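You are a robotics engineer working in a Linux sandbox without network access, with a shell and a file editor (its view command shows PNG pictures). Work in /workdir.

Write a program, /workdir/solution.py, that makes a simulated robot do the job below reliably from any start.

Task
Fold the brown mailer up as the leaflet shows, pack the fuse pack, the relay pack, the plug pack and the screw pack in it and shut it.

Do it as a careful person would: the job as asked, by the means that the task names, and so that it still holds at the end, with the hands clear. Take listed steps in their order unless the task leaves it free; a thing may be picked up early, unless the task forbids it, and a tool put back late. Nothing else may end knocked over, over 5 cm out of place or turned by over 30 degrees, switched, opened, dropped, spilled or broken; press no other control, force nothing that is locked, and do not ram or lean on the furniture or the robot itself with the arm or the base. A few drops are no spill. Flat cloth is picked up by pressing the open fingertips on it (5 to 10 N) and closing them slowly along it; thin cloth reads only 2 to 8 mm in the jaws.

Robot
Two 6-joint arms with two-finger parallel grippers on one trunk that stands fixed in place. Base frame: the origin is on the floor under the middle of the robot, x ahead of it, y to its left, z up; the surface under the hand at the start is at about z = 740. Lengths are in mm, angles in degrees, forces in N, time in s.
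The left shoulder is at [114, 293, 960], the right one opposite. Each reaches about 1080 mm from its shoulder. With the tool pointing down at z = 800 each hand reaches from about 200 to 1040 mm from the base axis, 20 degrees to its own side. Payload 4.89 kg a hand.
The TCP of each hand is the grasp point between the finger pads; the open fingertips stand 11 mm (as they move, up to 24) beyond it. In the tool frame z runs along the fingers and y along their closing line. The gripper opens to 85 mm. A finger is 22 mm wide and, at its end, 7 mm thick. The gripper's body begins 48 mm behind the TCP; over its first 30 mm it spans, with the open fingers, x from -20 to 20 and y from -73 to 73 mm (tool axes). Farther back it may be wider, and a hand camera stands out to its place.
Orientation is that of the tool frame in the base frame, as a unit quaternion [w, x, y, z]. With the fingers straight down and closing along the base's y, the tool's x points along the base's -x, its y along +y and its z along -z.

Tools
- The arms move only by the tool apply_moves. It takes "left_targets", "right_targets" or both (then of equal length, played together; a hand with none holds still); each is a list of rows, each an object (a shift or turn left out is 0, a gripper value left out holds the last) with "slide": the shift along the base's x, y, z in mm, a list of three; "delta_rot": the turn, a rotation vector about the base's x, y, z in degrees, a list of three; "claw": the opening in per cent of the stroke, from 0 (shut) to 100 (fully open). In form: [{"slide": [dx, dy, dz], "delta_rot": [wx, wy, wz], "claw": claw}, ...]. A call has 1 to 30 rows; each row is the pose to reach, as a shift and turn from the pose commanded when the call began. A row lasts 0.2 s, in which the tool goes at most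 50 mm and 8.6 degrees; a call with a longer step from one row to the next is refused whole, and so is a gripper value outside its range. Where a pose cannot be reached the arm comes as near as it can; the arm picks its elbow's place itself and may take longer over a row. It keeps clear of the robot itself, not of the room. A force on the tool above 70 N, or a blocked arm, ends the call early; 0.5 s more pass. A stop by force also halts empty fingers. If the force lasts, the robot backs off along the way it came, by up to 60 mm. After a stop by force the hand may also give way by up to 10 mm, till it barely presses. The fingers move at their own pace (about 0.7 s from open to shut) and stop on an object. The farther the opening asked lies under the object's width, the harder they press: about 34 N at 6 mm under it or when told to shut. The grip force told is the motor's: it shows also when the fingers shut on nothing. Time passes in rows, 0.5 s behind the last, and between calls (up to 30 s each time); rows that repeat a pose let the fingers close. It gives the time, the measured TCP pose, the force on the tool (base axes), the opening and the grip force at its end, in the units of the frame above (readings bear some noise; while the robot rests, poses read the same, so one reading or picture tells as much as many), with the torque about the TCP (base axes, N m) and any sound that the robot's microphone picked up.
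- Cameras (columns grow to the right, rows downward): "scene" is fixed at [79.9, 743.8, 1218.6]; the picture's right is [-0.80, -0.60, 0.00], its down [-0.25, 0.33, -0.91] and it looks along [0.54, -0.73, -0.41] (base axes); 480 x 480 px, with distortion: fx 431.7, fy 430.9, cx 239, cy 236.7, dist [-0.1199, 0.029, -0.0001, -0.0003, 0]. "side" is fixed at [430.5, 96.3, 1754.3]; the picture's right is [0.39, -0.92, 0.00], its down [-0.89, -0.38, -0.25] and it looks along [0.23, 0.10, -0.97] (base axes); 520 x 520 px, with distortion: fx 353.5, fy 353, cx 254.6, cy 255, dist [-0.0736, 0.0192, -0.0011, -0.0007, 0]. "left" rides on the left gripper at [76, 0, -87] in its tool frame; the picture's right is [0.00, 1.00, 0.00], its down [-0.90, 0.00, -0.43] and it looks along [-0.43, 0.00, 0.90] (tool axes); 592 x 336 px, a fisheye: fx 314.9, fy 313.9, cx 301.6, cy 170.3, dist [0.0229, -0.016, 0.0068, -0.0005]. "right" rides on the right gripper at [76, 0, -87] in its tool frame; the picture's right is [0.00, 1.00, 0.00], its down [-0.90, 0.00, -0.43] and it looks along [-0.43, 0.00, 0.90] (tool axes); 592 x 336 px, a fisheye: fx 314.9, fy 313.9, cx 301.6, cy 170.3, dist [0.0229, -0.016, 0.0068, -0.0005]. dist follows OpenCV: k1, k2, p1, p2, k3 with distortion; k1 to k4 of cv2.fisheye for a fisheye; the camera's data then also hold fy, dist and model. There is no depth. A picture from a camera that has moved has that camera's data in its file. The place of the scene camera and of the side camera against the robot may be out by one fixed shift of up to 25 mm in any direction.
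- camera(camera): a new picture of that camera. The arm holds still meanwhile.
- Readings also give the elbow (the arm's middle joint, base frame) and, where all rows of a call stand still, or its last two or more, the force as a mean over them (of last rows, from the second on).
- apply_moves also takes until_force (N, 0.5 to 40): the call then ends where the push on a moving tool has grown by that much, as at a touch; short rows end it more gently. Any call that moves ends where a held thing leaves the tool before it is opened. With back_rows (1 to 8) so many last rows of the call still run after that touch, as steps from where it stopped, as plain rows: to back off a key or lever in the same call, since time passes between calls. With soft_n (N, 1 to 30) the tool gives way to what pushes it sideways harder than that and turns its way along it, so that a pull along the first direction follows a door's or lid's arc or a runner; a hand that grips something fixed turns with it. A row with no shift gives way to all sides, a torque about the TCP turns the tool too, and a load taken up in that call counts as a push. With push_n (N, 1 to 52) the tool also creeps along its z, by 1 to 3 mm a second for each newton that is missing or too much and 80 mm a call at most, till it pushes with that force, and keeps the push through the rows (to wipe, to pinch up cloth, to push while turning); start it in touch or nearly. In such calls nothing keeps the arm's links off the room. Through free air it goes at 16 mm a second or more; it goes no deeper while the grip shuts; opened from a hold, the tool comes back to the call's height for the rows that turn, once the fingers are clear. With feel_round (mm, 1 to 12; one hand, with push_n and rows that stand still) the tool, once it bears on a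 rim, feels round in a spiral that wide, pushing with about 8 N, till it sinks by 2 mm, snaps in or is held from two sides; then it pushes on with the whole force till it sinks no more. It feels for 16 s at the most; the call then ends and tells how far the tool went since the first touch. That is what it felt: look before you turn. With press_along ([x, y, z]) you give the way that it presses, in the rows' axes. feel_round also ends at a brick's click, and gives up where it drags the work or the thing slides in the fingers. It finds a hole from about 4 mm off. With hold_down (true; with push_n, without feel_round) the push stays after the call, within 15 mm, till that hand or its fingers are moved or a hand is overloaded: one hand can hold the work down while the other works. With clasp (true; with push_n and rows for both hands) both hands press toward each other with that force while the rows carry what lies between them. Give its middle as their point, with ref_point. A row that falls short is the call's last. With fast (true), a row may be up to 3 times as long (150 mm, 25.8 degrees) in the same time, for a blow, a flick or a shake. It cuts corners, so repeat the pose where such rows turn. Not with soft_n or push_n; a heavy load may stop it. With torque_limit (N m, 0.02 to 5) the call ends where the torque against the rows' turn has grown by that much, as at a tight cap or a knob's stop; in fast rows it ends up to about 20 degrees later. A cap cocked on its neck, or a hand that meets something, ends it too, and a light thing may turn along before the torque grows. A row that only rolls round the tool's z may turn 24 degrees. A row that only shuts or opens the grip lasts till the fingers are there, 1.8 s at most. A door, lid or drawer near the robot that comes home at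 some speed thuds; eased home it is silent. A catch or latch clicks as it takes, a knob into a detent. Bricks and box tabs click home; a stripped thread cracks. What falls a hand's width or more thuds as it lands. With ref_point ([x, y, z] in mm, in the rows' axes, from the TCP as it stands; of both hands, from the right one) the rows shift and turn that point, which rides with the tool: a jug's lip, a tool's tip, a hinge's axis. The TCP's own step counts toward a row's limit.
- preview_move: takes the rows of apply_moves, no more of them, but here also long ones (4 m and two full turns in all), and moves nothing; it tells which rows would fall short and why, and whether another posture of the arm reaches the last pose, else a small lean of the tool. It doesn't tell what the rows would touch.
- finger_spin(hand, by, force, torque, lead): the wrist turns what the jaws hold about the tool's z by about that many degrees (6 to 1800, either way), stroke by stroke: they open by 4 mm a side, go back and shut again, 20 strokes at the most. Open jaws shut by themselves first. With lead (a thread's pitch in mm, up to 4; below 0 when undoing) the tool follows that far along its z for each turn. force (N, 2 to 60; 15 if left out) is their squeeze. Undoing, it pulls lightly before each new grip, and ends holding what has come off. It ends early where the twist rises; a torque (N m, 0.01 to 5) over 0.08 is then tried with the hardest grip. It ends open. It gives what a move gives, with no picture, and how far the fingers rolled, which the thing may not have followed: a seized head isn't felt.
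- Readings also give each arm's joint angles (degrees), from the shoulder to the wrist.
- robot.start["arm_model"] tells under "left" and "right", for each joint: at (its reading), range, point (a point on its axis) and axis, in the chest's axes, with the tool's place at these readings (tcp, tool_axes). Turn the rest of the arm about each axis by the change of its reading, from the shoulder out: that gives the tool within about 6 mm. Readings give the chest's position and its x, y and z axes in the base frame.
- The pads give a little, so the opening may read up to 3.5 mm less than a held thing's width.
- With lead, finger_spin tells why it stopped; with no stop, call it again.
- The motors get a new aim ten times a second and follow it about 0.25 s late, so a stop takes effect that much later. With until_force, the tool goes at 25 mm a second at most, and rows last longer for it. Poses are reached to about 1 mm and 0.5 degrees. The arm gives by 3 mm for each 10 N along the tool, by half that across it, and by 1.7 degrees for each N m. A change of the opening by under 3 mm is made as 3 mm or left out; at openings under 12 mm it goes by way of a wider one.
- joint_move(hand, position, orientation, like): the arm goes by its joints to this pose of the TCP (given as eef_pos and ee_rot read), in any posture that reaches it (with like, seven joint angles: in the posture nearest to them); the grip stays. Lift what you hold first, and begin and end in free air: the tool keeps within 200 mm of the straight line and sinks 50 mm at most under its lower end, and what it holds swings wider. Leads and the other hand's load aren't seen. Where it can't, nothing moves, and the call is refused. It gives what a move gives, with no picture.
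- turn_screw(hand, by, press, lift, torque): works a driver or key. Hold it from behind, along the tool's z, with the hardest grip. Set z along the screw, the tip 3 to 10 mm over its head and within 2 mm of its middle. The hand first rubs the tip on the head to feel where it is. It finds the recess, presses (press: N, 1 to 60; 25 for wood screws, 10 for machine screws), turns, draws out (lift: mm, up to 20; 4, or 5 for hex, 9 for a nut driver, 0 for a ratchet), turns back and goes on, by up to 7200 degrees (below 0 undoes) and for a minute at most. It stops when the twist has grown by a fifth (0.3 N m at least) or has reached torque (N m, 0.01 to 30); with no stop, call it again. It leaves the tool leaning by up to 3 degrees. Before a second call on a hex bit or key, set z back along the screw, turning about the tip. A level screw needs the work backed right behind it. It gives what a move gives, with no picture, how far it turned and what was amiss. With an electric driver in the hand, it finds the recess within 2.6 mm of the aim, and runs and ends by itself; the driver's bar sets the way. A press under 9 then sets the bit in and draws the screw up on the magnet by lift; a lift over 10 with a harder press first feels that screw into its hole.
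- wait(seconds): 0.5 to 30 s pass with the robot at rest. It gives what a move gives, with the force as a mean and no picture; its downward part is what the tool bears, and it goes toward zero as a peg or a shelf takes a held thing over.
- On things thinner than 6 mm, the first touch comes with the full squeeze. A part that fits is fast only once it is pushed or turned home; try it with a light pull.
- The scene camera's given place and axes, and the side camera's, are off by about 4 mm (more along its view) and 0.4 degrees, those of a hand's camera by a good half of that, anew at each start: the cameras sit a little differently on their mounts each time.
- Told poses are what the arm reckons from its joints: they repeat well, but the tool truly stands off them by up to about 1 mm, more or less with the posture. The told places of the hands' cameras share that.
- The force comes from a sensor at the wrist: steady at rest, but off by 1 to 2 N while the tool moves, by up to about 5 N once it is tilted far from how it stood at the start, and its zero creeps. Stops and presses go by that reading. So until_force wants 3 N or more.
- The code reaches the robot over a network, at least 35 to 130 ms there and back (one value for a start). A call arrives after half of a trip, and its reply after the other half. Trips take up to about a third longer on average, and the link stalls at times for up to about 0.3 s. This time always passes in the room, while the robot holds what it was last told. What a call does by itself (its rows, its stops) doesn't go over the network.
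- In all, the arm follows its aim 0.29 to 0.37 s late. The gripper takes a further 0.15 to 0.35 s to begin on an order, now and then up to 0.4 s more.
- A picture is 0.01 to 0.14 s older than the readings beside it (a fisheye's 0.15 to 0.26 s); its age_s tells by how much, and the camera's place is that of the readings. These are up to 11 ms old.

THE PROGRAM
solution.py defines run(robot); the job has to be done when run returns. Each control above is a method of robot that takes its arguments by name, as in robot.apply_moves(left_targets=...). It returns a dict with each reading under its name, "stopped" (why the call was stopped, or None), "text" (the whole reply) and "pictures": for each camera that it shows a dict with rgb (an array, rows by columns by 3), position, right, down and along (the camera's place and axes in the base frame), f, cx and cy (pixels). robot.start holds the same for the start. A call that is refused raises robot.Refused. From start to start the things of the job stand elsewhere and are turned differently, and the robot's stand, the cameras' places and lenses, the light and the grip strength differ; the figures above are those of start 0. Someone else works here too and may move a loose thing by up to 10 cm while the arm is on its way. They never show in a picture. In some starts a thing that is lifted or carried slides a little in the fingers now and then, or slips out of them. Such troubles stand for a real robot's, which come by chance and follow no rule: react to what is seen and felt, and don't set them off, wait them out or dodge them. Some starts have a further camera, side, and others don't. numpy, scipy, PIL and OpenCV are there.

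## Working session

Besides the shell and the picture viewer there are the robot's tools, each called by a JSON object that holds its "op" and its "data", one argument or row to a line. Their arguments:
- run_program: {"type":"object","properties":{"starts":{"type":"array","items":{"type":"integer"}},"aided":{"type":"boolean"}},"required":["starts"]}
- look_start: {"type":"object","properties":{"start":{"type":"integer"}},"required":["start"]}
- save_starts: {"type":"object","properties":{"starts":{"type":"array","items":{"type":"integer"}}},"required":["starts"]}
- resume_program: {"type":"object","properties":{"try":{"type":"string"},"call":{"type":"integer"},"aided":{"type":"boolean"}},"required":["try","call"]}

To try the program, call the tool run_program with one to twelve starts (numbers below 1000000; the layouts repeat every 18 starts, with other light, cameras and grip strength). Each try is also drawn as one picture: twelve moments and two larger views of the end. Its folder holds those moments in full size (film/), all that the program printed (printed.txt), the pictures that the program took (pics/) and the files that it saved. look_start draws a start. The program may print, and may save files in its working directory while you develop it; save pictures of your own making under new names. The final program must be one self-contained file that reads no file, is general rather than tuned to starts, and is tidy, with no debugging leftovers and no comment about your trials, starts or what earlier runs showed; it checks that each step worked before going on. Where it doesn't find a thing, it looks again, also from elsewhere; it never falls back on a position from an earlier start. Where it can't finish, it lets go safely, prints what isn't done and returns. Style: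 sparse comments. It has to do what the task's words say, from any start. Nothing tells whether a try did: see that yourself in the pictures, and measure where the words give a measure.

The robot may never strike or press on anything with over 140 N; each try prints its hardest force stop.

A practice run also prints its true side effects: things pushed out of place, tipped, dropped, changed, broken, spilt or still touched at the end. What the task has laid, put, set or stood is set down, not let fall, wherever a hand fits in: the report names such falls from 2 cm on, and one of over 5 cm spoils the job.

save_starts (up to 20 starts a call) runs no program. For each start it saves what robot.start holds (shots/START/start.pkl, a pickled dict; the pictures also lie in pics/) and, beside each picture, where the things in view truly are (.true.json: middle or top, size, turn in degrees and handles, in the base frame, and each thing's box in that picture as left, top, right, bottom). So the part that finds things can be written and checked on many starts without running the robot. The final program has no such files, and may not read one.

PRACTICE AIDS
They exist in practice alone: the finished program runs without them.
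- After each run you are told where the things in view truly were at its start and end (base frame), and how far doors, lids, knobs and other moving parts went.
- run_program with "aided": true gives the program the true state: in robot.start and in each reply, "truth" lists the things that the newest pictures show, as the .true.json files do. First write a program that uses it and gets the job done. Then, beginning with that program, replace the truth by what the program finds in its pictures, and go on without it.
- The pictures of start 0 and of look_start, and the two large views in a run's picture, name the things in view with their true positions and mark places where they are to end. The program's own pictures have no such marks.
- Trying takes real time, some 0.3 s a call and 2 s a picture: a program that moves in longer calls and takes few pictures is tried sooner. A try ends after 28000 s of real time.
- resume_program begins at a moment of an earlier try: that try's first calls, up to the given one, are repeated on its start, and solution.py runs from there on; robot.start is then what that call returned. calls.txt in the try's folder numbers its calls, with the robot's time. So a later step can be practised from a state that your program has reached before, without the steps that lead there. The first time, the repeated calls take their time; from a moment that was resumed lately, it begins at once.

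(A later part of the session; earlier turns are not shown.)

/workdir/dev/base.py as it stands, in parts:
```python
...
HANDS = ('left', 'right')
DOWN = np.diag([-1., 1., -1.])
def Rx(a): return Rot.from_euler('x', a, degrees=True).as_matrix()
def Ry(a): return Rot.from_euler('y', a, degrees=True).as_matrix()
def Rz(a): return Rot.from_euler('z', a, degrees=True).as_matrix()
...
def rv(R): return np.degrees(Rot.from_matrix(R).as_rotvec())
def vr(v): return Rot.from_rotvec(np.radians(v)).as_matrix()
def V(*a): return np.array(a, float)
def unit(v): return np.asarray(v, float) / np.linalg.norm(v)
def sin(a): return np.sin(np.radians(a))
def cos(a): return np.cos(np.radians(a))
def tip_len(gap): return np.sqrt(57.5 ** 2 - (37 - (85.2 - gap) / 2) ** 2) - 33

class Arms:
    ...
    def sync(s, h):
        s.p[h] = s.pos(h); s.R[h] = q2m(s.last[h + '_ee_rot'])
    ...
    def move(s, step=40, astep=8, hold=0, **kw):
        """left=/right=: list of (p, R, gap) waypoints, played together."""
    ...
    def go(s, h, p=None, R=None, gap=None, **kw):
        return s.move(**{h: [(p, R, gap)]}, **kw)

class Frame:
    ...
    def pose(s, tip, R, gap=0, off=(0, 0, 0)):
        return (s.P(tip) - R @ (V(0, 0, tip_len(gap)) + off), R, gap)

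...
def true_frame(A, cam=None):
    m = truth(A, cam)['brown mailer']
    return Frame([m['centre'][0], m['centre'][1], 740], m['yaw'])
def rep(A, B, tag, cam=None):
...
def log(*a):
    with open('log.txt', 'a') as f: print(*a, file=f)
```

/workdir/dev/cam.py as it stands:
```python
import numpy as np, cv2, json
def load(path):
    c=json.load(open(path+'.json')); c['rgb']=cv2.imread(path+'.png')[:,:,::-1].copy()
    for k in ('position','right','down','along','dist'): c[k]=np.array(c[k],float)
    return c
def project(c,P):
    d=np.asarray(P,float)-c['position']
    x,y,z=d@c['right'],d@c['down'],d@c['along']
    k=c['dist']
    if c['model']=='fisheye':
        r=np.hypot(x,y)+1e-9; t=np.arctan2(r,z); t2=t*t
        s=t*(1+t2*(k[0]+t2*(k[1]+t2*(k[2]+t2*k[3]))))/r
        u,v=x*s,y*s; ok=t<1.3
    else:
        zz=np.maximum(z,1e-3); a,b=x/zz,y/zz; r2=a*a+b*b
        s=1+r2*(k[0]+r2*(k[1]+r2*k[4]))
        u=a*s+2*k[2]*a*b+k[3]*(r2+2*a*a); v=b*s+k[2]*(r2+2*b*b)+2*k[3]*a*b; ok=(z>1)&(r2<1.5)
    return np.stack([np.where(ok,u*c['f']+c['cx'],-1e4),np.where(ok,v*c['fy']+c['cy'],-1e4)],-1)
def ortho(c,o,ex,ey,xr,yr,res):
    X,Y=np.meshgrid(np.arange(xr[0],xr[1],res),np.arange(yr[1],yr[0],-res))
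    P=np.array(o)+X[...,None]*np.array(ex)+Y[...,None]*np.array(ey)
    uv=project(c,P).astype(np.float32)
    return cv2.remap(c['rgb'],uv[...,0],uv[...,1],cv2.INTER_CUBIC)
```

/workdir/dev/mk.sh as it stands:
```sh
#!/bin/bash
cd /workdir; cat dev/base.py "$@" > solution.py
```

```bash
cd /workdir; dev/L
```

```text
/workdir/runs/011_start3
[5 39s] held F=17 | box [0. 0. 1.] 0 t0 | l [ 9.9 35.2  6.4] F[-0.1 -8.  24.6] g0 | r [  39.  -145.9   36.1] F[-0.1 -0.   0.3] g40
[7 45s] up90 F=88 | box [-0.1  1.   2. ] 0 t0 | l [ 9.8 37.2  6.4] F[-0.6 -4.1 25.7] g0 | r [ 20.1 -67.1  48.6] F[-0.  -3.5  0.4] g0
[8 48s] rel F=44 | box [-0.1  2.   1. ] 0 t0 | l [ 9.8 37.3  6.3] F[-0.5 -3.8 25.9] g0 | r [  20.6 -110.    27.8] F[-0.2 -0.1 -0.1] g0
[9 52s] up105 F=102 | box [-0.1  2.   2. ] 0 t0 | l [ 9.8 37.4  6.3] F[-0.1 -3.4 25.6] g0 | r [ 20.1 -54.5  48. ] F[-1.4 -3.9  0. ] g0
[10 56s] rel F=54 | box [-0.1  2.   1. ] 0 t0 | l [ 9.9 37.5  6.3] F[-0.  -3.3 25.6] g0 | r [ 20.6 -99.1  38.1] F[-0.2 -0.7  0. ] g0
[11 60s] up120 F=118 | box [-0.1  2.   1. ] 0 t0 | l [ 9.9 37.6  6.3] F[ 0.2 -2.9 25.2] g0 | r [ 20.2 -41.9  43.9] F[ 0.1 -3.9  0.8] g0
[12 64s] rel F=69 | box [-0.1  2.   1. ] 0 t0 | l [ 9.9 37.7  6.3] F[ 0.  -2.7 25.3] g0 | r [ 20.7 -85.7  44.7] F[-0.1 -0.5  0.3] g0
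[13 68s] up135 F=132 | box [-0.1  2.   1. ] 0 t0 | l [ 9.9 37.8  6.3] F[ 0.2 -2.5 25.3] g0 | r [ 19.8 -31.9  37.9] F[-1.5 -2.   3. ] g0
[14 71s] rel F=83 | box [-0.1  2.   1. ] 0 t0 | l [10.2 37.8  6.4] F[ 0.2 -2.6 25.7] g0 | r [ 20.5 -71.6  47.8] F[ 0.2 -0.7  0.6] g0
[14 92s] wait F=83 | box [-0.1  2.   1. ] 1 t0 | l [10.2 37.9  6.4] F[ 0.2 -2.1 25.5] g0 | r [ 20.5 -71.5  47.9] F[ 0.2 -0.7  0.1] g0
[15 95s] up135 F=132 | box [-0.1  2.   1. ] 1 t0 | l [10.2 37.9  6.4] F[ 0.4 -1.7 25.2] g0 | r [ 19.8 -32.2  36.9] F[-0.7 -1.8  2.7] g0
[15 116s] wait F=132 | box [-0.1  2.   1. ] 1 t0 | l [10.3 38.1  6.4] F[ 0.9 -1.4 24.8] g0 | r [ 19.9 -32.2  36.8] F[-0.6 -1.6  2.6] g0
[16 120s] rel F=83 | box [-0.1  2.   1. ] 1 t0 | l [10.3 38.1  6.4] F[ 0.4 -1.6 25. ] g0 | r [ 20.2 -71.1  48.3] F[ 0.2 -0.5  0.3] g0
[17 120s] end F=83 | box [-0.1  2.   1. ] 1 t0 | l [10.3 38.1  6.4] F[ 0.4 -1.6 25. ] g0 | r [ 20.2 -71.1  48.3] F[ 0.2 -0.5  0.3] g0
```

```bash
cd /workdir; cat > dev/e1.py <<'E'
def run(robot):
    A = Arms(robot); B = true_frame(A, 'side')
    R0 = np.array([[0, -1, 0], [-1, 0, 0], [0, 0, -1.]])
    RR = lambda yaw, roll, pitch=0: B.M @ Rz(yaw) @ Ry(roll) @ Rx(pitch) @ R0
    G = 0; a = V(-11, 0, 0); U = 30
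    A.go('left', A.p['left'] + V(0, 0, 30), hold=2); A.sync('left')
    RL = B.R([sin(40), -.5, -cos(40)], y=[1, 0, 0])
    A.move(left=[B.pose((10, 42, 40), RL, 0), B.pose((10, 42, 14), RL, 0)])
    A.move(left=[B.pose((10, 42, 0), RL, 0)], until_force=5, step=3)
    A.go('left', push_n=25, hold_down=True, hold=4, press_along=[0, 0, -1])
    def tip(t):
        if t <= 90: return V(U, -54 - 58 * cos(t) - 1.3 * sin(t), 1.3 + 58 * sin(t) - 11)
        return V(U, -54 - 48 * cos(t) - 1.3 * sin(t), 1.3 + 48 * sin(t) - 1.3 * cos(t))
    A.move(right=[B.pose(tip(17) + V(0, -8, 30), RR(0, 0), G, a), B.pose(tip(17) + V(0, -8, 0), RR(0, 0), G, a)])
    t0 = 17
    for t1 in (60, 75, 105, 120, 135, 150, 165):
        A.move(right=[B.pose(tip(t) + V(0, 2 * (t < 50), 0), RR(0, 0), G, a) for t in np.arange(t0, t1 + .1, (t1 - t0) / 14)], hold=3)
        rep(A, B, f'up{t1}')
        t0 = max(t1 - 75, 17)
        A.move(right=[B.pose(tip(t), RR(0, 0), G, a) for t in np.arange(t1, t0 - .1, -5)], hold=3)
        rep(A, B, f'rel')
    A.last = robot.wait(seconds=30); rep(A, B, 'wait')
    A.move(left=[(A.p['left'] + V(0, 50, 80), None, 85)], right=[(A.p['right'] + V(-20, 0, 100), None, 0)])
    rep(A, B, 'end', 'side')
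    A.move(left=[(V(600, 130, 1050), Rz(-90) @ Ry(-60) @ DOWN, 85)], right=[(V(600, -100, 960), Rz(90) @ DOWN, 0)])
    for R, g in ((Rz(90), 0), (Rz(90), 40), (Rz(90), 85), (Rz(0), 85)):
        A.go('right', None, R @ DOWN, g, hold=5); robot.camera(camera='left'); log(A.last['right_eef_pos'], A.last['right_ee_rot'])
E
dev/mk.sh dev/e1.py
```

```text
(no output)
```

{"op": "resume_program", "data": {
  "try": "009_start3",
  "call": 18,
  "aided": true
}}

```text
start 3: the program ran to its end; ended at 149 s after 32 calls; force stops 0; side effects: none; picture: runs/012_start3/film.png
truly, at the start (base frame, mm): brown mailer middle [625.0, -15.0, 741.0], turned -94.0 degrees; fuse pack middle [843.0, 255.0, 748.0], turned -179.0 degrees; brown mailer inside top [629.0, -15.0, 743.0], turned -94.0 degrees; relay pack middle [616.0, 426.0, 748.0], turned -138.0 degrees; plug pack middle [555.0, -277.0, 748.0], turned 125.0 degrees; screw pack middle [650.0, -330.0, 748.0], turned -116.0 degrees; brown mailer right inner wall middle [613.0, -203.0, 741.0], turned to 0.0 degrees (shut 90.0, open 0.0); brown mailer right wall top middle [615.0, -170.0, 741.0], turned to 0.0 degrees (shut 90.0, open 0.0); brown mailer right back ear middle [700.0, -133.0, 741.0], turned to 0.0 degrees (shut 90.0, open 0.0); brown mailer right outer wall middle [617.0, -138.0, 741.0], turned to -0.0 degrees (shut 90.0, open 0.0); brown mailer left inner wall middle [637.0, 173.0, 741.0], turned to 0.0 degrees (shut 90.0, open 0.0); brown mailer right lid wing middle [784.0, -129.0, 741.0], turned to 0.0 degrees (shut 90.0, open 0.0); brown mailer left wall top middle [635.0, 141.0, 741.0], turned to 0.0 degrees (shut 90.0, open 0.0); brown mailer right front ear middle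 [536.0, -123.0, 741.0], turned to -0.0 degrees (shut 90.0, open 0.0); brown mailer left outer wall middle [633.0, 108.0, 741.0], turned to -0.0 degrees (shut 90.0, open 0.0); brown mailer left front ear middle [550.0, 104.0, 741.0], turned to -0.0 degrees (shut 90.0, open 0.0)
truly, at the end (base frame, mm): brown mailer middle [630.0, -11.0, 742.0], turned -92.0 degrees; fuse pack middle [843.0, 255.0, 748.0], turned -179.0 degrees; brown mailer inside top [634.0, -11.0, 743.0], turned -92.0 degrees; relay pack middle [616.0, 426.0, 748.0], turned -138.0 degrees; plug pack middle [555.0, -277.0, 748.0], turned 125.0 degrees; screw pack middle [650.0, -330.0, 748.0], turned -116.0 degrees; brown mailer right front ear middle [558.0, -118.0, 769.0], turned to -33.0 degrees (shut 90.0, open 0.0); brown mailer front wall middle [574.0, -9.0, 771.0], turned to 86.9 degrees (shut 90.0, open 0.0); brown mailer right outer wall middle [625.0, -134.0, 742.0], turned to 0.1 degrees (shut 90.0, open 0.0); brown mailer right wall top middle [624.0, -167.0, 742.0], turned to -0.0 degrees (shut 90.0, open 0.0); brown mailer right inner wall middle [623.0, -199.0, 742.0], turned to -0.0 degrees (shut 90.0, open 0.0); brown mailer right back ear middle [708.0, -128.0, 742.0], turned to 0.1 degrees (shut 90.0, open 0.0); brown mailer back wall middle [714.0, -14.0, 742.0], turned to 0.1 degrees (shut 90.0, open 0.0); brown mailer left front ear middle [566.0, 101.0, 769.0], turned to -33.0 degrees (shut 90.0, open 0.0); brown mailer right lid wing middle [792.0, -121.0, 742.0], turned to -0.0 degrees (shut 90.0, open 0.0); brown mailer left wall top middle [636.0, 145.0, 742.0], turned to -0.0 degrees (shut 90.0, open 0.0)
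truly, parts that move: brown mailer right inner wall turns from 90 (shut) to 0 (open) degrees: 0 at the start, 0 to 0 on the way, -0 at the end; brown mailer right wall top turns from 90 (shut) to 0 (open) degrees: 0 at the start, 0 to 0 on the way, -0 at the end; brown mailer right back ear turns from 90 (shut) to 0 (open) degrees: 0 at the start, 0 to 0.1 on the way, 0.1 at the end; brown mailer right outer wall turns from 90 (shut) to 0 (open) degrees: -0 at the start, -0 to 0.4 on the way, 0.1 at the end; brown mailer left inner wall turns from 90 (shut) to 0 (open) degrees: 0 at the start, 0 to 0 on the way, -0 at the end; brown mailer right lid wing turns from 90 (shut) to 0 (open) degrees: 0 at the start, 0 to 0 on the way, -0 at the end; brown mailer left wall top turns from 90 (shut) to 0 (open) degrees: 0 at the start, 0 to 0 on the way, -0 at the end; brown mailer right front ear turns from 90 (shut) to 0 (open) degrees: -0 at the start, -69.1 to -0 on the way, -33 at the end
```

```bash
cd /workdir; dev/L | cut -c1-50; d=$(ls -d runs/* | tail -1); cat > dev/t1.py <<E
import sys,glob; sys.path.insert(0,'dev')
from cam import *
fs=sorted(glob.glob('$d/pics/*left.png'))[-4:]
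ims=[]; res=.6
for f in fs:
    c=load(f[:-4]); xr=(-110,110) if f!=fs[-1] else (-130,90); yr=(-40,290)
    im=ortho(c,[600,-100,960],[1,0,0],[0,0,1],xr,yr,res)
    im=(255*(im/255.)**.6).astype(np.uint8)
    for x in range(-120,121,20):
        u=int((x-xr[0])/res); cv2.line(im,(u,0),(u,im.shape[0]),(0,0,255),1); cv2.putText(im,str(x),(u+2,12),0,.35,(255,0,0))
    for y in range(-40,290,20):
        v=int((yr[1]-y)/res); cv2.line(im,(0,v),(im.shape[1],v),(0,0,255),1); cv2.putText(im,str(y),(2,v-2),0,.35,(255,0,0))
    ims.append(im)
cv2.imwrite('dev/a.png',np.hstack(ims)[:,:,::-1]); print(c['position'])
E
python3 dev/t1.py
```

```text
/workdir/runs/012_start3
[7 45s] up60 F=56 | box [-0.1  1.   2. ] 1 t0 | l 
[8 48s] rel F=27 | box [-0.1  1.   2. ] 1 t0 | l [
[9 53s] up75 B=2 F=71 | box [-0.1  2.   3. ] 1 t1 
[10 57s] rel F=35 | box [-0.1  2.   2. ] 1 t0 | l 
[11 61s] up105 F=101 | box [-0.1  2.   2. ] 1 t1 |
[12 66s] rel F=52 | box [-0.1  2.   2. ] 1 t0 | l 
[13 70s] up120 F=116 | box [-0.1  2.   1. ] 1 t0 |
[14 74s] rel F=61 | box [-0.1  2.   2. ] 1 t0 | l 
[15 79s] up135 F=132 | box [-0.1  2.   1. ] 1 t0 |
[16 83s] rel F=70 | box [-0.1  2.   2. ] 1 t0 | l 
[17 88s] up150 F=144 LFE=-20 RFE=-20 | box [-0.1  
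[18 92s] rel F=79 LFE=-6 RFE=-6 | box [-0.1  2.   
[19 97s] up165 F=159 LFE=-69 RFE=-69 | box [-0.1  
[20 101s] rel F=88 LFE=-33 RFE=-33 | box [-0.1  2.
[20 132s] wait F=88 LFE=-33 RFE=-33 | box [-0.1  2
[22 133s] end F=87 LFE=-33 RFE=-33 | box [-4.   0.
[600.8, -100.4, 959.9] [-0.001, -0.707, 0.707, 0.0
[600.8, -100.4, 959.9] [-0.001, -0.707, 0.707, 0.0
[600.8, -100.4, 959.9] [-0.001, -0.707, 0.707, 0.0
[600.7, -100.3, 960.0] [-0.001, 0.001, 1.0, -0.001
[ 600.1  242.9 1016.4]
```

View /workdir/dev/a.png

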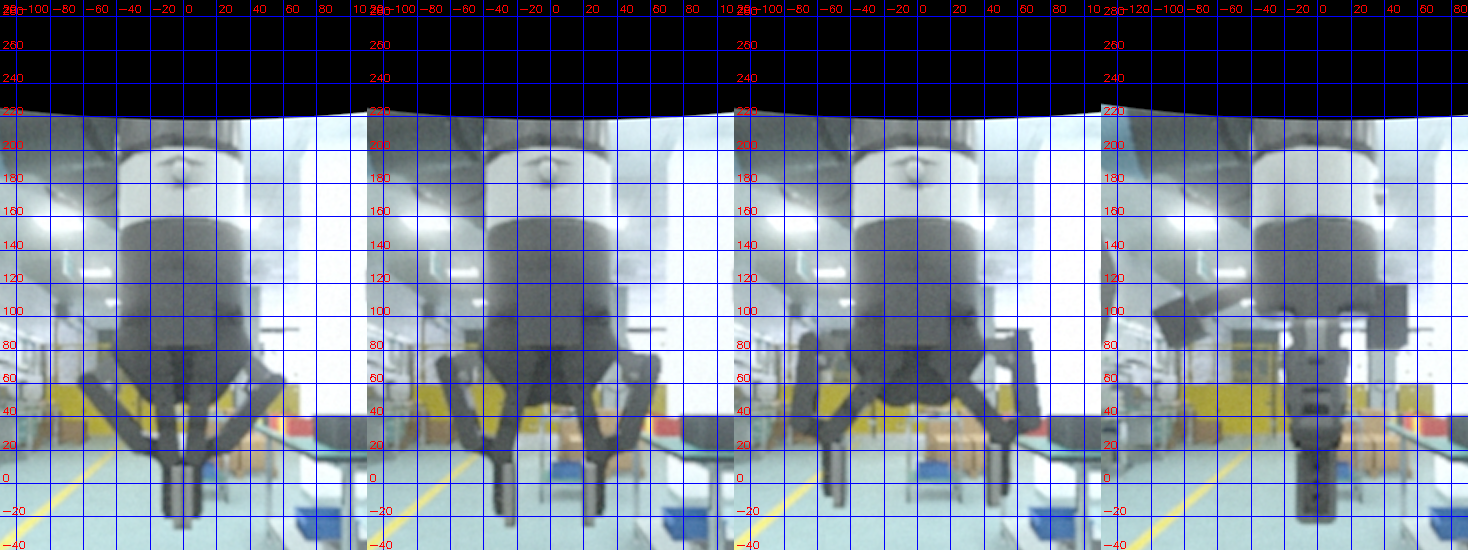

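```bash
cd /workdir; cat > dev/model.py <<'E'

# The blank, in its own frame: u along the floor, v toward the lid, z up from the table.
CARD = 2.6
MID = CARD / 2
SIDE_U, WALL_V, EAR_U, WING_U = 93.2, 54.0, 89.6, 82.0
HEIGHT, LID_LEN, FLAP_LEN = 59.1, 104.8, 54.0
TOP_U, INNER_U, END_U = 152.3, 159.0, 215.0
LID_V = WALL_V + HEIGHT
FLAP_V = LID_V + LID_LEN

def _mirror(half):
    return half + [(-u, v) for u, v in half[::-1]]

def _die_line():
    """name: (parent, point on the crease, crease axis, outline)"""
    d = {'floor': (None, None, None, _mirror([(SIDE_U, -WALL_V), (SIDE_U, WALL_V)])),
         'front': ('floor', (0, -WALL_V), (-1, 0), _mirror([(3.8, -103.6), (7.2, -105.8), (9.5, -109.2), (10.3, -LID_V), (EAR_U, -LID_V), (EAR_U, -WALL_V)])),
         'back': ('floor', (0, WALL_V), (1, 0), _mirror([(EAR_U, WALL_V), (EAR_U, LID_V)])),
         'lid': ('back', (0, LID_V), (1, 0), _mirror([(WING_U, LID_V), (WING_U, FLAP_V)])),
         'flap': ('lid', (0, FLAP_V), (1, 0), _mirror([(77.5, FLAP_V), (77.5, 252), (76, 259.5), (71.5, 266), (65, 270.5), (57.5, 272)]))}
    ear = [(EAR_U, 56.5), (135, 56.5), (139.3, 60), (139.3, 96), (114, 110), (EAR_U, 111.5)]
    wing = [(WING_U, 115.5), (90, 116.5), (100, 121), (110, 129), (120, 140), (127, 150), (132, 160), (132, 195.5), (WING_U, 211.5)]
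    for s, k in ((-1, 'L'), (1, 'R')):
        def put(name, parent, u, outline):
            d[name + k] = (parent, (s * u, 0), (0, -s), [(s * a, b) for a, b in outline])
        put('fear', 'front', EAR_U, [(a, -b) for a, b in ear])
        put('bear', 'back', EAR_U, ear)
        put('wing', 'lid', WING_U, wing)
        put('outer', 'floor', SIDE_U, [(SIDE_U, -55), (TOP_U, -55), (TOP_U, 55), (SIDE_U, 55)])
        put('top', 'outer' + k, TOP_U, [(TOP_U, -52), (INNER_U, -52), (INNER_U, 52), (TOP_U, 52)])
        put('inner', 'top' + k, INNER_U, [(INNER_U, -52), (END_U, -48.5), (END_U, 48.5), (INNER_U, 52)])
    return d

DIE = _die_line()

def placements(angles):
    """name: (R, t) that carry a panel from the flat blank to its folded place."""
    out = {}
    for name, (parent, point, axis, _) in DIE.items():
        if parent is None:
            out[name] = (np.eye(3), np.zeros(3))
            continue
        Rp, tp = out[parent]
        R = vr(V(*axis, 0) * angles.get(name, 0))
        c = V(*point, MID)
        out[name] = (Rp @ R, Rp @ (c - R @ c) + tp)
    return out
E
cat > dev/geo.py <<'E'
import pickle
from scipy.spatial import cKDTree
def _box(x, y, z, d=3):
    ax = [np.linspace(a, b, max(2, int(abs(b - a) / d) + 1)) for a, b in (x, y, z)]
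    G = np.stack(np.meshgrid(*ax, indexing='ij'), -1)
    m = np.zeros(G.shape[:3], bool); m[[0, -1]] = 1; m[:, [0, -1]] = 1; m[:, :, [0, -1]] = 1
    return G[m]
def _bar(a, b, r, hx):
    a, b = np.array(a), np.array(b); out = []
    for t in np.linspace(0, 1, int(np.linalg.norm(b - a) / 4) + 2):
        c = a + (b - a) * t
        for k in range(8):
            for x in (-hx, 0, hx): out.append([x, c[0] + r * np.cos(k * np.pi / 4), c[1] + r * np.sin(k * np.pi / 4)])
    return np.array(out)
def _cyl(r, z0, z1):
    return np.array([[r * np.cos(a), r * np.sin(a), z] for z in np.arange(z0, z1, 6) for a in np.linspace(0, 6.28, 36)])
_G = {}
def gripper(gap):
    gap = round(gap)
    if gap in _G: return _G[gap]
    t = tip_len(gap); h = gap / 2; P = {}
    k = np.interp(gap, [0, 40, 85], [56, 61, 62]), np.interp(gap, [0, 40, 85], [-61, -72, -86])
    for s, n in ((1, '+'), (-1, '-')):
        m = V(1, s, 1)
        P['pad' + n] = _box((-11, 11), (h, h + 6.5), (t - 37.5, t), 2) * m
        P['back' + n] = _box((-10, 10), (h + 6.5, h + 12), (t - 38, t - 6), 2.5) * m
        P['link' + n] = np.vstack([_bar((h + 8, t - 43), (h + 25, t - 49), 6, 14.5), _bar((h + 25, t - 49), k, 6, 12), _bar(k, (31, -84), 6, 12), _bar((h + 7.5, t - 45), (13, -78), 6, 19.5)]) * m
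    P['body'] = np.vstack([_box((-19, 19), (-22, 22), (-75, -48)), _box((-19, 19), (-42, 42), (-100, -72), 5), _cyl(38, -200, -99), _cyl(45, -290, -200)])
    P['cam'] = np.vstack([_box((70, 99), (-14, 14), (-111, -82), 4), _box((38, 75), (-5, 5), (-120, -100), 5)])
    _G[gap] = P
    return P
def cloud(B, pose):
    p, R, g = pose
    return {k: (v @ R.T + p - B.o) @ B.M for k, v in gripper(g).items()}
def _pd(P, name, T):
    R, t = T; q = (P - t) @ R; poly = np.array(DIE[name][3], float)
    a, b = poly, np.roll(poly, -1, 0); d = b - a
    w = q[:, None, :2] - a; s = np.clip((w * d).sum(-1) / (d * d).sum(-1), 0, 1)
    e = np.linalg.norm(w - s[..., None] * d, axis=-1).min(1)
    cr = ((a[:, 1] > q[:, None, 1]) != (b[:, 1] > q[:, None, 1])) & (q[:, None, 0] < a[:, 0] + (q[:, None, 1] - a[:, 1]) * d[:, 0] / (d[:, 1] + 1e-12))
    e[cr.sum(1) % 2 == 1] = 0
    return np.hypot(e, np.maximum(abs(q[:, 2] - MID) - MID, 0))
def clear(B, pose, ang, lim=10, skip=()):
    T = placements(ang); out = {}
    for k, P in cloud(B, pose).items():
        if P[:, 2].min() < lim and not k.startswith(('pad', 'back')): out[k + ':table'] = P[:, 2].min()
        for n in DIE:
            if n in skip: continue
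            poly = np.c_[np.array(DIE[n][3], float), np.full(len(DIE[n][3]), MID)] @ T[n][0].T + T[n][1]
            m = np.all((P > poly.min(0) - lim - 2) & (P < poly.max(0) + lim + 2), 1)
            if m.any():
                d = _pd(P[m], n, T[n]).min()
                if d < lim: out[k + ':' + n] = d
    return out
def fmt(d): return ' '.join(f'{k}={v:.0f}' for k, v in sorted(d.items(), key=lambda x: x[1]))
def gg(B, a, b):
    A_, B_ = cloud(B, a), cloud(B, b); best = (1e9, '')
    for k, P in A_.items():
        t = cKDTree(P)
        for l, Q in B_.items(): best = min(best, (round(t.query(Q)[0].min()), k + ':' + l))
    return best
AM = pickle.load(open('/workdir/shots/0/start.pkl', 'rb'))['arm_model']
def fk(h, q):
    m = AM[h]; R, t = np.eye(3), V(0, 0, 960); pts = []; axes = []
    for i in range(7):
        c, a = np.array(m['point'][i]), np.array(m['axis'][i]); pts.append(R @ c + t); axes.append(R @ a)
        Ri = vr(a * (q[i] - m['at'][i])); t = R @ (c - Ri @ c) + t; R = R @ Ri
    return R @ np.array(m['tcp']) + t, R @ np.array(m['tool_axes']).T, np.array(pts), np.array(axes)
def ik(h, p, R, q=None):
    q = np.array(AM[h]['at'] if q is None else q, float)
    for _ in range(200):
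        p1, R1, pts, ax = fk(h, q); e = np.r_[p - p1, np.radians(rv(R @ R1.T)) * 300]
        if np.abs(e).max() < .05: break
        J = np.vstack([np.cross(ax, p1 - pts).T, ax.T * 300]); e *= min(1, 40 / np.abs(e).max())
        q += np.degrees(np.linalg.solve(J.T @ J + 25 * np.eye(7), J.T @ e))
    return q, np.abs(e).max()
def arm(h, q):
    p, R, pts, ax = fk(h, q); out = []
    def seg(a, b, r): out.extend(np.r_[a + (b - a) * t, r] for t in np.linspace(0, 1, 10))
    w1 = pts[4] + ax[4] * ((pts[5] - pts[4]) @ ax[4]); e = unit(w1 - pts[4]); wc = p - R[:, 2] * 242
    seg(pts[4] - e * 30, w1, 45); seg(w1 - unit(wc - w1) * 20, wc, 43); seg(wc - R[:, 2] * 20, wc + R[:, 2] * 60, 43)
    el = pts[3] + ax[4] * ((pts[4] - pts[3]) @ ax[4]); seg(pts[4], el, 45); seg(el, pts[3], 62)
    return np.array(out)
def arms(a, b, qs):
    out = []
    for h, pose in zip(HANDS, (a, b)):
        qs[h], e = ik(h, pose[0], pose[1], qs.get(h)); out.append(arm(h, qs[h]))
    d = np.linalg.norm(out[0][:, None, :3] - out[1][None, :, :3], axis=-1) - out[0][:, None, 3] - out[1][None, :, 3]
    return f"aa={d.min():.0f} low={[int((o[:, 2] - o[:, 3]).min() - 740) for o in out]} qL={qs['left'][4:].round()} qR={qs['right'][4:].round()}"
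E
cat > dev/off.sh <<'E'
#!/bin/bash
cd /workdir; cat dev/base.py dev/model.py dev/geo.py "$@" > /tmp/off.py; python3 /tmp/off.py
E
chmod +x dev/off.sh
cat > dev/o1.py <<'E'
from scipy.optimize import minimize
B = Frame([620, 0, 740], -90)
def ear_pose(s, w, beta, yaw, lo, lf, r=40):
    # w=-1 front, +1 back; lo: lean outward (+u), lf: lean to the front (-v)
    along = V(s * cos(beta), -w * sin(beta), 0); n = V(-s * sin(beta), -w * cos(beta), 0)
    R = B.M @ Ry(s * lo) @ Rx(lf) @ Rz(s * yaw) @ B.M.T @ DOWN
    pads = np.vstack([gripper(0)['pad+'], gripper(0)['pad-']]); pads = pads[pads[:, 2] > 23.9]
    Q = pads @ R.T @ B.M; c = Q.mean(0)
    tip = V(s * EAR_U, w * WALL_V, 0) + r * along - n * (MID + ((Q - c) @ n).max()); tip[2] = 6 + (c[2] - Q[:, 2].min())
    return B.pose(tip, R)
for w, name, cands in ((1, 'bearR', {-30: (170, 45, 0), 0: (170, 45, -8), 30: (150, 40, 5), 60: (120, 30, 15), 90: (85, 15, 20), 120: (50, 5, 18), 150: (20, 3, 14), 160: (10, 0, 14)}),
                       (-1, 'fearR', {-30: (-135, 15, 20), 0: (-135, 15, 20), 30: (-130, 15, 12), 60: (-110, 12, 5), 90: (-85, 10, 3), 120: (-55, 8, -3), 150: (-25, 5, -5), 160: (-15, 5, -5)})):
    qs = {}
    H = B.pose((-40, 0, 9), B.R([sin(35), 0, -cos(35)], x=[0, -1, 0]))
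    for beta, c in cands.items():
        ang = dict(front=86, back=86); ang[name] = beta
        if w < 0: ang['bearR'] = 82
        p = ear_pose(1, w, beta, *c)
        print(name, beta, fmt({k: v for k, v in clear(B, p, ang, 12).items() if not (k.startswith(('pad', 'back')) and k.endswith(('floor', 'outerR')))}), gg(B, H, p), arms(H, p, qs))
E
dev/off.sh dev/o1.py
```

```text
bearR -30 pad+:bearR=0 back+:bearR=0 pad-:bearR=0 back-:bearR=0 link-:bearR=8 (160, 'back-:pad-') aa=345 low=[134, 114] qL=[153.  56.  11.] qR=[ 141.   45. -173.]
bearR 0 pad+:bearR=0 pad-:bearR=0 back+:bearR=1 back-:bearR=2 link-:bearR=11 (165, 'back-:pad-') aa=357 low=[134, 114] qL=[153.  56.  11.] qR=[ 125.   46. -181.]
bearR 30 pad+:bearR=0 pad-:bearR=0 back+:bearR=2 back-:bearR=3 link-:wingR=8 back+:topR=8 link-:bearR=11 (158, 'back-:pad-') aa=336 low=[134, 127] qL=[153.  56.  11.] qR=[ 154.   50. -148.]
bearR 60 pad+:bearR=0 pad-:bearR=0 back+:bearR=2 back-:bearR=4 link-:wingR=10 link-:bearR=10 (144, 'back-:pad-') aa=294 low=[134, 141] qL=[153.  56.  11.] qR=[ 173.   62. -107.]
bearR 90 pad+:bearR=0 link+:fearR=1 pad-:bearR=1 back+:bearR=2 back-:bearR=5 link-:bearR=7 link+:front=10 link+:bearR=11 (125, 'back-:pad+') aa=231 low=[134, 155] qL=[153.  56.  11.] qR=[175.  81. -67.]
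bearR 120 pad+:bearR=0 pad-:bearR=2 back+:bearR=2 link+:front=5 back-:bearR=6 link-:bearR=6 link+:bearR=8 (87, 'link-:link+') aa=177 low=[134, 162] qL=[153.  56.  11.] qR=[165.  91. -30.]
bearR 150 pad+:bearR=1 pad-:bearR=2 back+:bearR=3 back-:bearR=6 link+:bearR=6 link-:bearR=7 (42, 'link-:link+') aa=148 low=[134, 165] qL=[153.  56.  11.] qR=[156.  92.   1.]
bearR 160 pad+:bearR=1 pad-:bearR=2 back+:bearR=3 back-:bearR=6 link+:bearR=6 link-:bearR=6 (32, 'link-:link+') aa=132 low=[134, 165] qL=[153.  56.  11.] qR=[153.  95.  12.]
fearR -30 pad+:fearR=0 back+:fearR=0 link+:fearR=5 pad-:fearR=5 (127, 'link-:cam') aa=276 low=[134, 155] qL=[153.  56.  11.] qR=[185.  81. 154.]
fearR 0 pad+:fearR=0 back+:fearR=0 pad-:fearR=3 link+:fearR=8 back-:fearR=10 link-:fearR=12 (131, 'link-:cam') aa=279 low=[134, 155] qL=[153.  56.  11.] qR=[184.  81. 152.]
fearR 30 pad+:fearR=0 back+:fearR=0 pad-:fearR=1 link-:fearR=6 back-:fearR=6 link+:fearR=6 pad+:topR=10 back+:topR=11 (120, 'link-:cam') aa=268 low=[134, 161] qL=[153.  56.  11.] qR=[168.  78. 144.]
fearR 60 pad+:fearR=0 pad-:fearR=1 link-:fearR=1 back+:fearR=1 link+:fearR=3 back-:fearR=4 (88, 'link-:cam') aa=240 low=[134, 166] qL=[153.  56.  11.] qR=[153.  79. 123.]
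fearR 90 link-:fearR=0 pad+:fearR=0 pad-:fearR=0 link+:fearR=2 back+:fearR=2 back-:fearR=3 link+:bearR=7 back+:bearR=9 (63, 'link-:cam') aa=213 low=[134, 168] qL=[153.  56.  11.] qR=[147.  81. 100.]
fearR 120 link+:bearR=0 link-:fearR=0 pad+:fearR=0 pad-:fearR=1 link+:fearR=2 back+:fearR=2 back-:fearR=3 pad+:bearR=8 back+:bearR=8 link+:lid=10 link-:bearR=11 (62, 'link-:cam') aa=184 low=[134, 168] qL=[153.  56.  11.] qR=[136.  81.  71.]
fearR 150 link-:fearR=0 pad+:fearR=0 pad-:fearR=1 link+:fearR=1 back+:fearR=2 back-:fearR=4 link-:front=12 (46, 'link-:link+') aa=154 low=[134, 169] qL=[153.  56.  11.] qR=[132.  84.  44.]
fearR 160 link-:fearR=0 pad+:fearR=0 link+:fearR=1 pad-:fearR=1 back+:fearR=2 back-:fearR=4 link-:front=9 (39, 'link-:link+') aa=149 low=[134, 169] qL=[153.  56.  11.] qR=[132.  84.  34.]
```

```bash
cd /workdir; ls; ls dev runs; cat dev/base.py; cat dev/model.py
```

```text
dev
pics
runs
shots
solution.py
start0
dev:
L
a.png
b.png
base.py
cam.py
e1.py
geo.py
m0.png
m1.png
mk.sh
model.py
mont.py
o012.png
o016.png
o1.py
off.sh
summ.py
t1.py

runs:
002_start0
003_start3
004_start3
005_start3
006_start3
007_start3
008_start3
009_start3
010_start3
011_start3
012_start3
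import numpy as np, cv2
from scipy.spatial.transform import Rotation as Rot

np.set_printoptions(precision=1, suppress=True, linewidth=200)
HANDS = ('left', 'right')
DOWN = np.diag([-1., 1., -1.])
def Rx(a): return Rot.from_euler('x', a, degrees=True).as_matrix()
def Ry(a): return Rot.from_euler('y', a, degrees=True).as_matrix()
def Rz(a): return Rot.from_euler('z', a, degrees=True).as_matrix()
def q2m(q): return Rot.from_quat([q[1], q[2], q[3], q[0]]).as_matrix()
def rv(R): return np.degrees(Rot.from_matrix(R).as_rotvec())
def vr(v): return Rot.from_rotvec(np.radians(v)).as_matrix()
def V(*a): return np.array(a, float)
def unit(v): return np.asarray(v, float) / np.linalg.norm(v)
def sin(a): return np.sin(np.radians(a))
def cos(a): return np.cos(np.radians(a))
def tip_len(gap): return np.sqrt(57.5 ** 2 - (37 - (85.2 - gap) / 2) ** 2) - 33

class Arms:
    def __init__(s, robot):
        s.r = robot; s.last = robot.start
        s.p, s.R = {}, {}; s.n = 0
        for h in HANDS: s.sync(h)
    def sync(s, h):
        s.p[h] = s.pos(h); s.R[h] = q2m(s.last[h + '_ee_rot'])
    def pos(s, h): return np.array(s.last[h + '_eef_pos'], float)
    def force(s, h): return np.array(s.last[h + '_contact_force'], float)
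    def gap(s, h): return s.last[h + '_finger_gap']
    def move(s, step=40, astep=8, hold=0, **kw):
        """left=/right=: list of (p, R, gap) waypoints, played together."""
        ways = {h: kw.pop(h) for h in HANDS if h in kw}
        ways = {h: w for h, w in ways.items() if w}
        cur = {h: (s.p[h], s.R[h]) for h in ways}
        poses = {h: [] for h in ways}
        for i in range(max(map(len, ways.values()))):
            goal = {}
            for h, w in ways.items():
                p, R, g = w[min(i, len(w) - 1)]
                goal[h] = (cur[h][0] if p is None else np.array(p, float), cur[h][1] if R is None else R, g)
            n = max(1, *(int(np.ceil(max(np.linalg.norm(goal[h][0] - cur[h][0]) / step, np.linalg.norm(rv(goal[h][1] @ cur[h][1].T)) / astep) - 1e-6)) for h in ways))
            for h in ways:
                (p0, R0), (p, R, g) = cur[h], goal[h]
                w = rv(R @ R0.T)
                poses[h] += [(p0 + (p - p0) * k / n, vr(w * k / n) @ R0, g) for k in range(1, n + 1)]
                cur[h] = (p, R)
        for h in ways: poses[h] += poses[h][-1:] * hold
        for k in range(0, len(next(iter(poses.values()))), 30):
            args = {}
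            for h in ways:
                rows = []
                for a, b, g in poses[h][k:k + 30]:
                    row = dict(slide=list(map(float, a - s.p[h])), delta_rot=list(map(float, rv(b @ s.R[h].T))))
                    if g is not None: row['claw'] = float(np.clip(g / 85.2 * 100, 0, 100))
                    rows.append(row)
                args[h + '_targets'] = rows
            s.last = s.r.apply_moves(**args, **kw); s.n += 1
            for h in ways: s.p[h], s.R[h] = poses[h][k:k + 30][-1][:2]
            if s.last['stopped'] or 'push_n' in kw:
                for h in ways: s.sync(h)
            if s.last['stopped']: break
        return s.last
    def go(s, h, p=None, R=None, gap=None, **kw):
        return s.move(**{h: [(p, R, gap)]}, **kw)

class Frame:
    def __init__(s, o, yaw): s.o = np.array(o, float); s.yaw = yaw; s.M = Rz(yaw)
    def P(s, *p): return s.o + s.M @ (V(*p) if len(p) == 3 else np.asarray(p[0], float))
    def inv(s, p): return s.M.T @ (np.asarray(p, float) - s.o)
    def R(s, z, x=None, y=None):
        z = unit(z)
        if x is None: x = np.cross(y, z)
        x = unit(np.asarray(x, float) - z * (z @ x))
        return s.M @ np.column_stack([x, np.cross(z, x), z])
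    def pose(s, tip, R, gap=0, off=(0, 0, 0)):
        return (s.P(tip) - R @ (V(0, 0, tip_len(gap)) + off), R, gap)

SHORT = {'front wall': 'F', 'back wall': 'B', 'lid': 'lid', 'tuck flap': 'tuck'}
def short(n):
    n = n[13:]
    return SHORT.get(n) or ''.join(w[0] for w in n.split()).upper()
def truth(A, cam=None):
    if cam: A.n += 1; A.last = dict(A.last, truth=A.r.camera(camera=cam).get('truth'))
    return {t['name']: t for t in A.last.get('truth') or []}
def true_frame(A, cam=None):
    m = truth(A, cam)['brown mailer']
    return Frame([m['centre'][0], m['centre'][1], 740], m['yaw'])
def rep(A, B, tag, cam=None):
    T = truth(A, cam)
    s = ' '.join(f"{short(n)}={t['now']:.0f}" for n, t in sorted(T.items()) if 'now' in t and abs(t['now']) >= 1)
    m = T.get('brown mailer')
    if m: s += f" | box {B.inv(m['centre'])} {m['yaw'] - B.yaw:.0f} t{m['tilt']}"
    for h in HANDS:
        tip = A.pos(h) + q2m(A.last[h + '_ee_rot'])[:, 2] * tip_len(min(A.gap(h), 85.2))
        s += f" | {h[0]} {B.inv(tip)} F{B.M.T @ A.force(h)} g{A.gap(h):.0f}"
    extra = [l for l in A.last['text'].split('\n') if not l.startswith(('left', 'right', 'chest', 't:'))]
    extra = [e.replace('the commanded pose now lies on the row', '#').split('#')[0].replace('the force on the tool changed by as much as was asked', 'touch') for e in extra]
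    log(f"[{A.n} {A.last['t']:.0f}s]", tag, s, *extra)
def log(*a):
    with open('log.txt', 'a') as f: print(*a, file=f)

# The blank, in its own frame: u along the floor, v toward the lid, z up from the table.
CARD = 2.6
MID = CARD / 2
SIDE_U, WALL_V, EAR_U, WING_U = 93.2, 54.0, 89.6, 82.0
HEIGHT, LID_LEN, FLAP_LEN = 59.1, 104.8, 54.0
TOP_U, INNER_U, END_U = 152.3, 159.0, 215.0
LID_V = WALL_V + HEIGHT
FLAP_V = LID_V + LID_LEN

def _mirror(half):
    return half + [(-u, v) for u, v in half[::-1]]

def _die_line():
    """name: (parent, point on the crease, crease axis, outline)"""
    d = {'floor': (None, None, None, _mirror([(SIDE_U, -WALL_V), (SIDE_U, WALL_V)])),
         'front': ('floor', (0, -WALL_V), (-1, 0), _mirror([(3.8, -103.6), (7.2, -105.8), (9.5, -109.2), (10.3, -LID_V), (EAR_U, -LID_V), (EAR_U, -WALL_V)])),
         'back': ('floor', (0, WALL_V), (1, 0), _mirror([(EAR_U, WALL_V), (EAR_U, LID_V)])),
         'lid': ('back', (0, LID_V), (1, 0), _mirror([(WING_U, LID_V), (WING_U, FLAP_V)])),
         'flap': ('lid', (0, FLAP_V), (1, 0), _mirror([(77.5, FLAP_V), (77.5, 252), (76, 259.5), (71.5, 266), (65, 270.5), (57.5, 272)]))}
    ear = [(EAR_U, 56.5), (135, 56.5), (139.3, 60), (139.3, 96), (114, 110), (EAR_U, 111.5)]
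    wing = [(WING_U, 115.5), (90, 116.5), (100, 121), (110, 129), (120, 140), (127, 150), (132, 160), (132, 195.5), (WING_U, 211.5)]
    for s, k in ((-1, 'L'), (1, 'R')):
        def put(name, parent, u, outline):
            d[name + k] = (parent, (s * u, 0), (0, -s), [(s * a, b) for a, b in outline])
        put('fear', 'front', EAR_U, [(a, -b) for a, b in ear])
        put('bear', 'back', EAR_U, ear)
        put('wing', 'lid', WING_U, wing)
        put('outer', 'floor', SIDE_U, [(SIDE_U, -55), (TOP_U, -55), (TOP_U, 55), (SIDE_U, 55)])
        put('top', 'outer' + k, TOP_U, [(TOP_U, -52), (INNER_U, -52), (INNER_U, 52), (TOP_U, 52)])
        put('inner', 'top' + k, INNER_U, [(INNER_U, -52), (END_U, -48.5), (END_U, 48.5), (INNER_U, 52)])
    return d

DIE = _die_line()

def placements(angles):
    """name: (R, t) that carry a panel from the flat blank to its folded place."""
    out = {}
    for name, (parent, point, axis, _) in DIE.items():
        if parent is None:
            out[name] = (np.eye(3), np.zeros(3))
            continue
        Rp, tp = out[parent]
        R = vr(V(*axis, 0) * angles.get(name, 0))
        c = V(*point, MID)
        out[name] = (Rp @ R, Rp @ (c - R @ c) + tp)
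    return out
```

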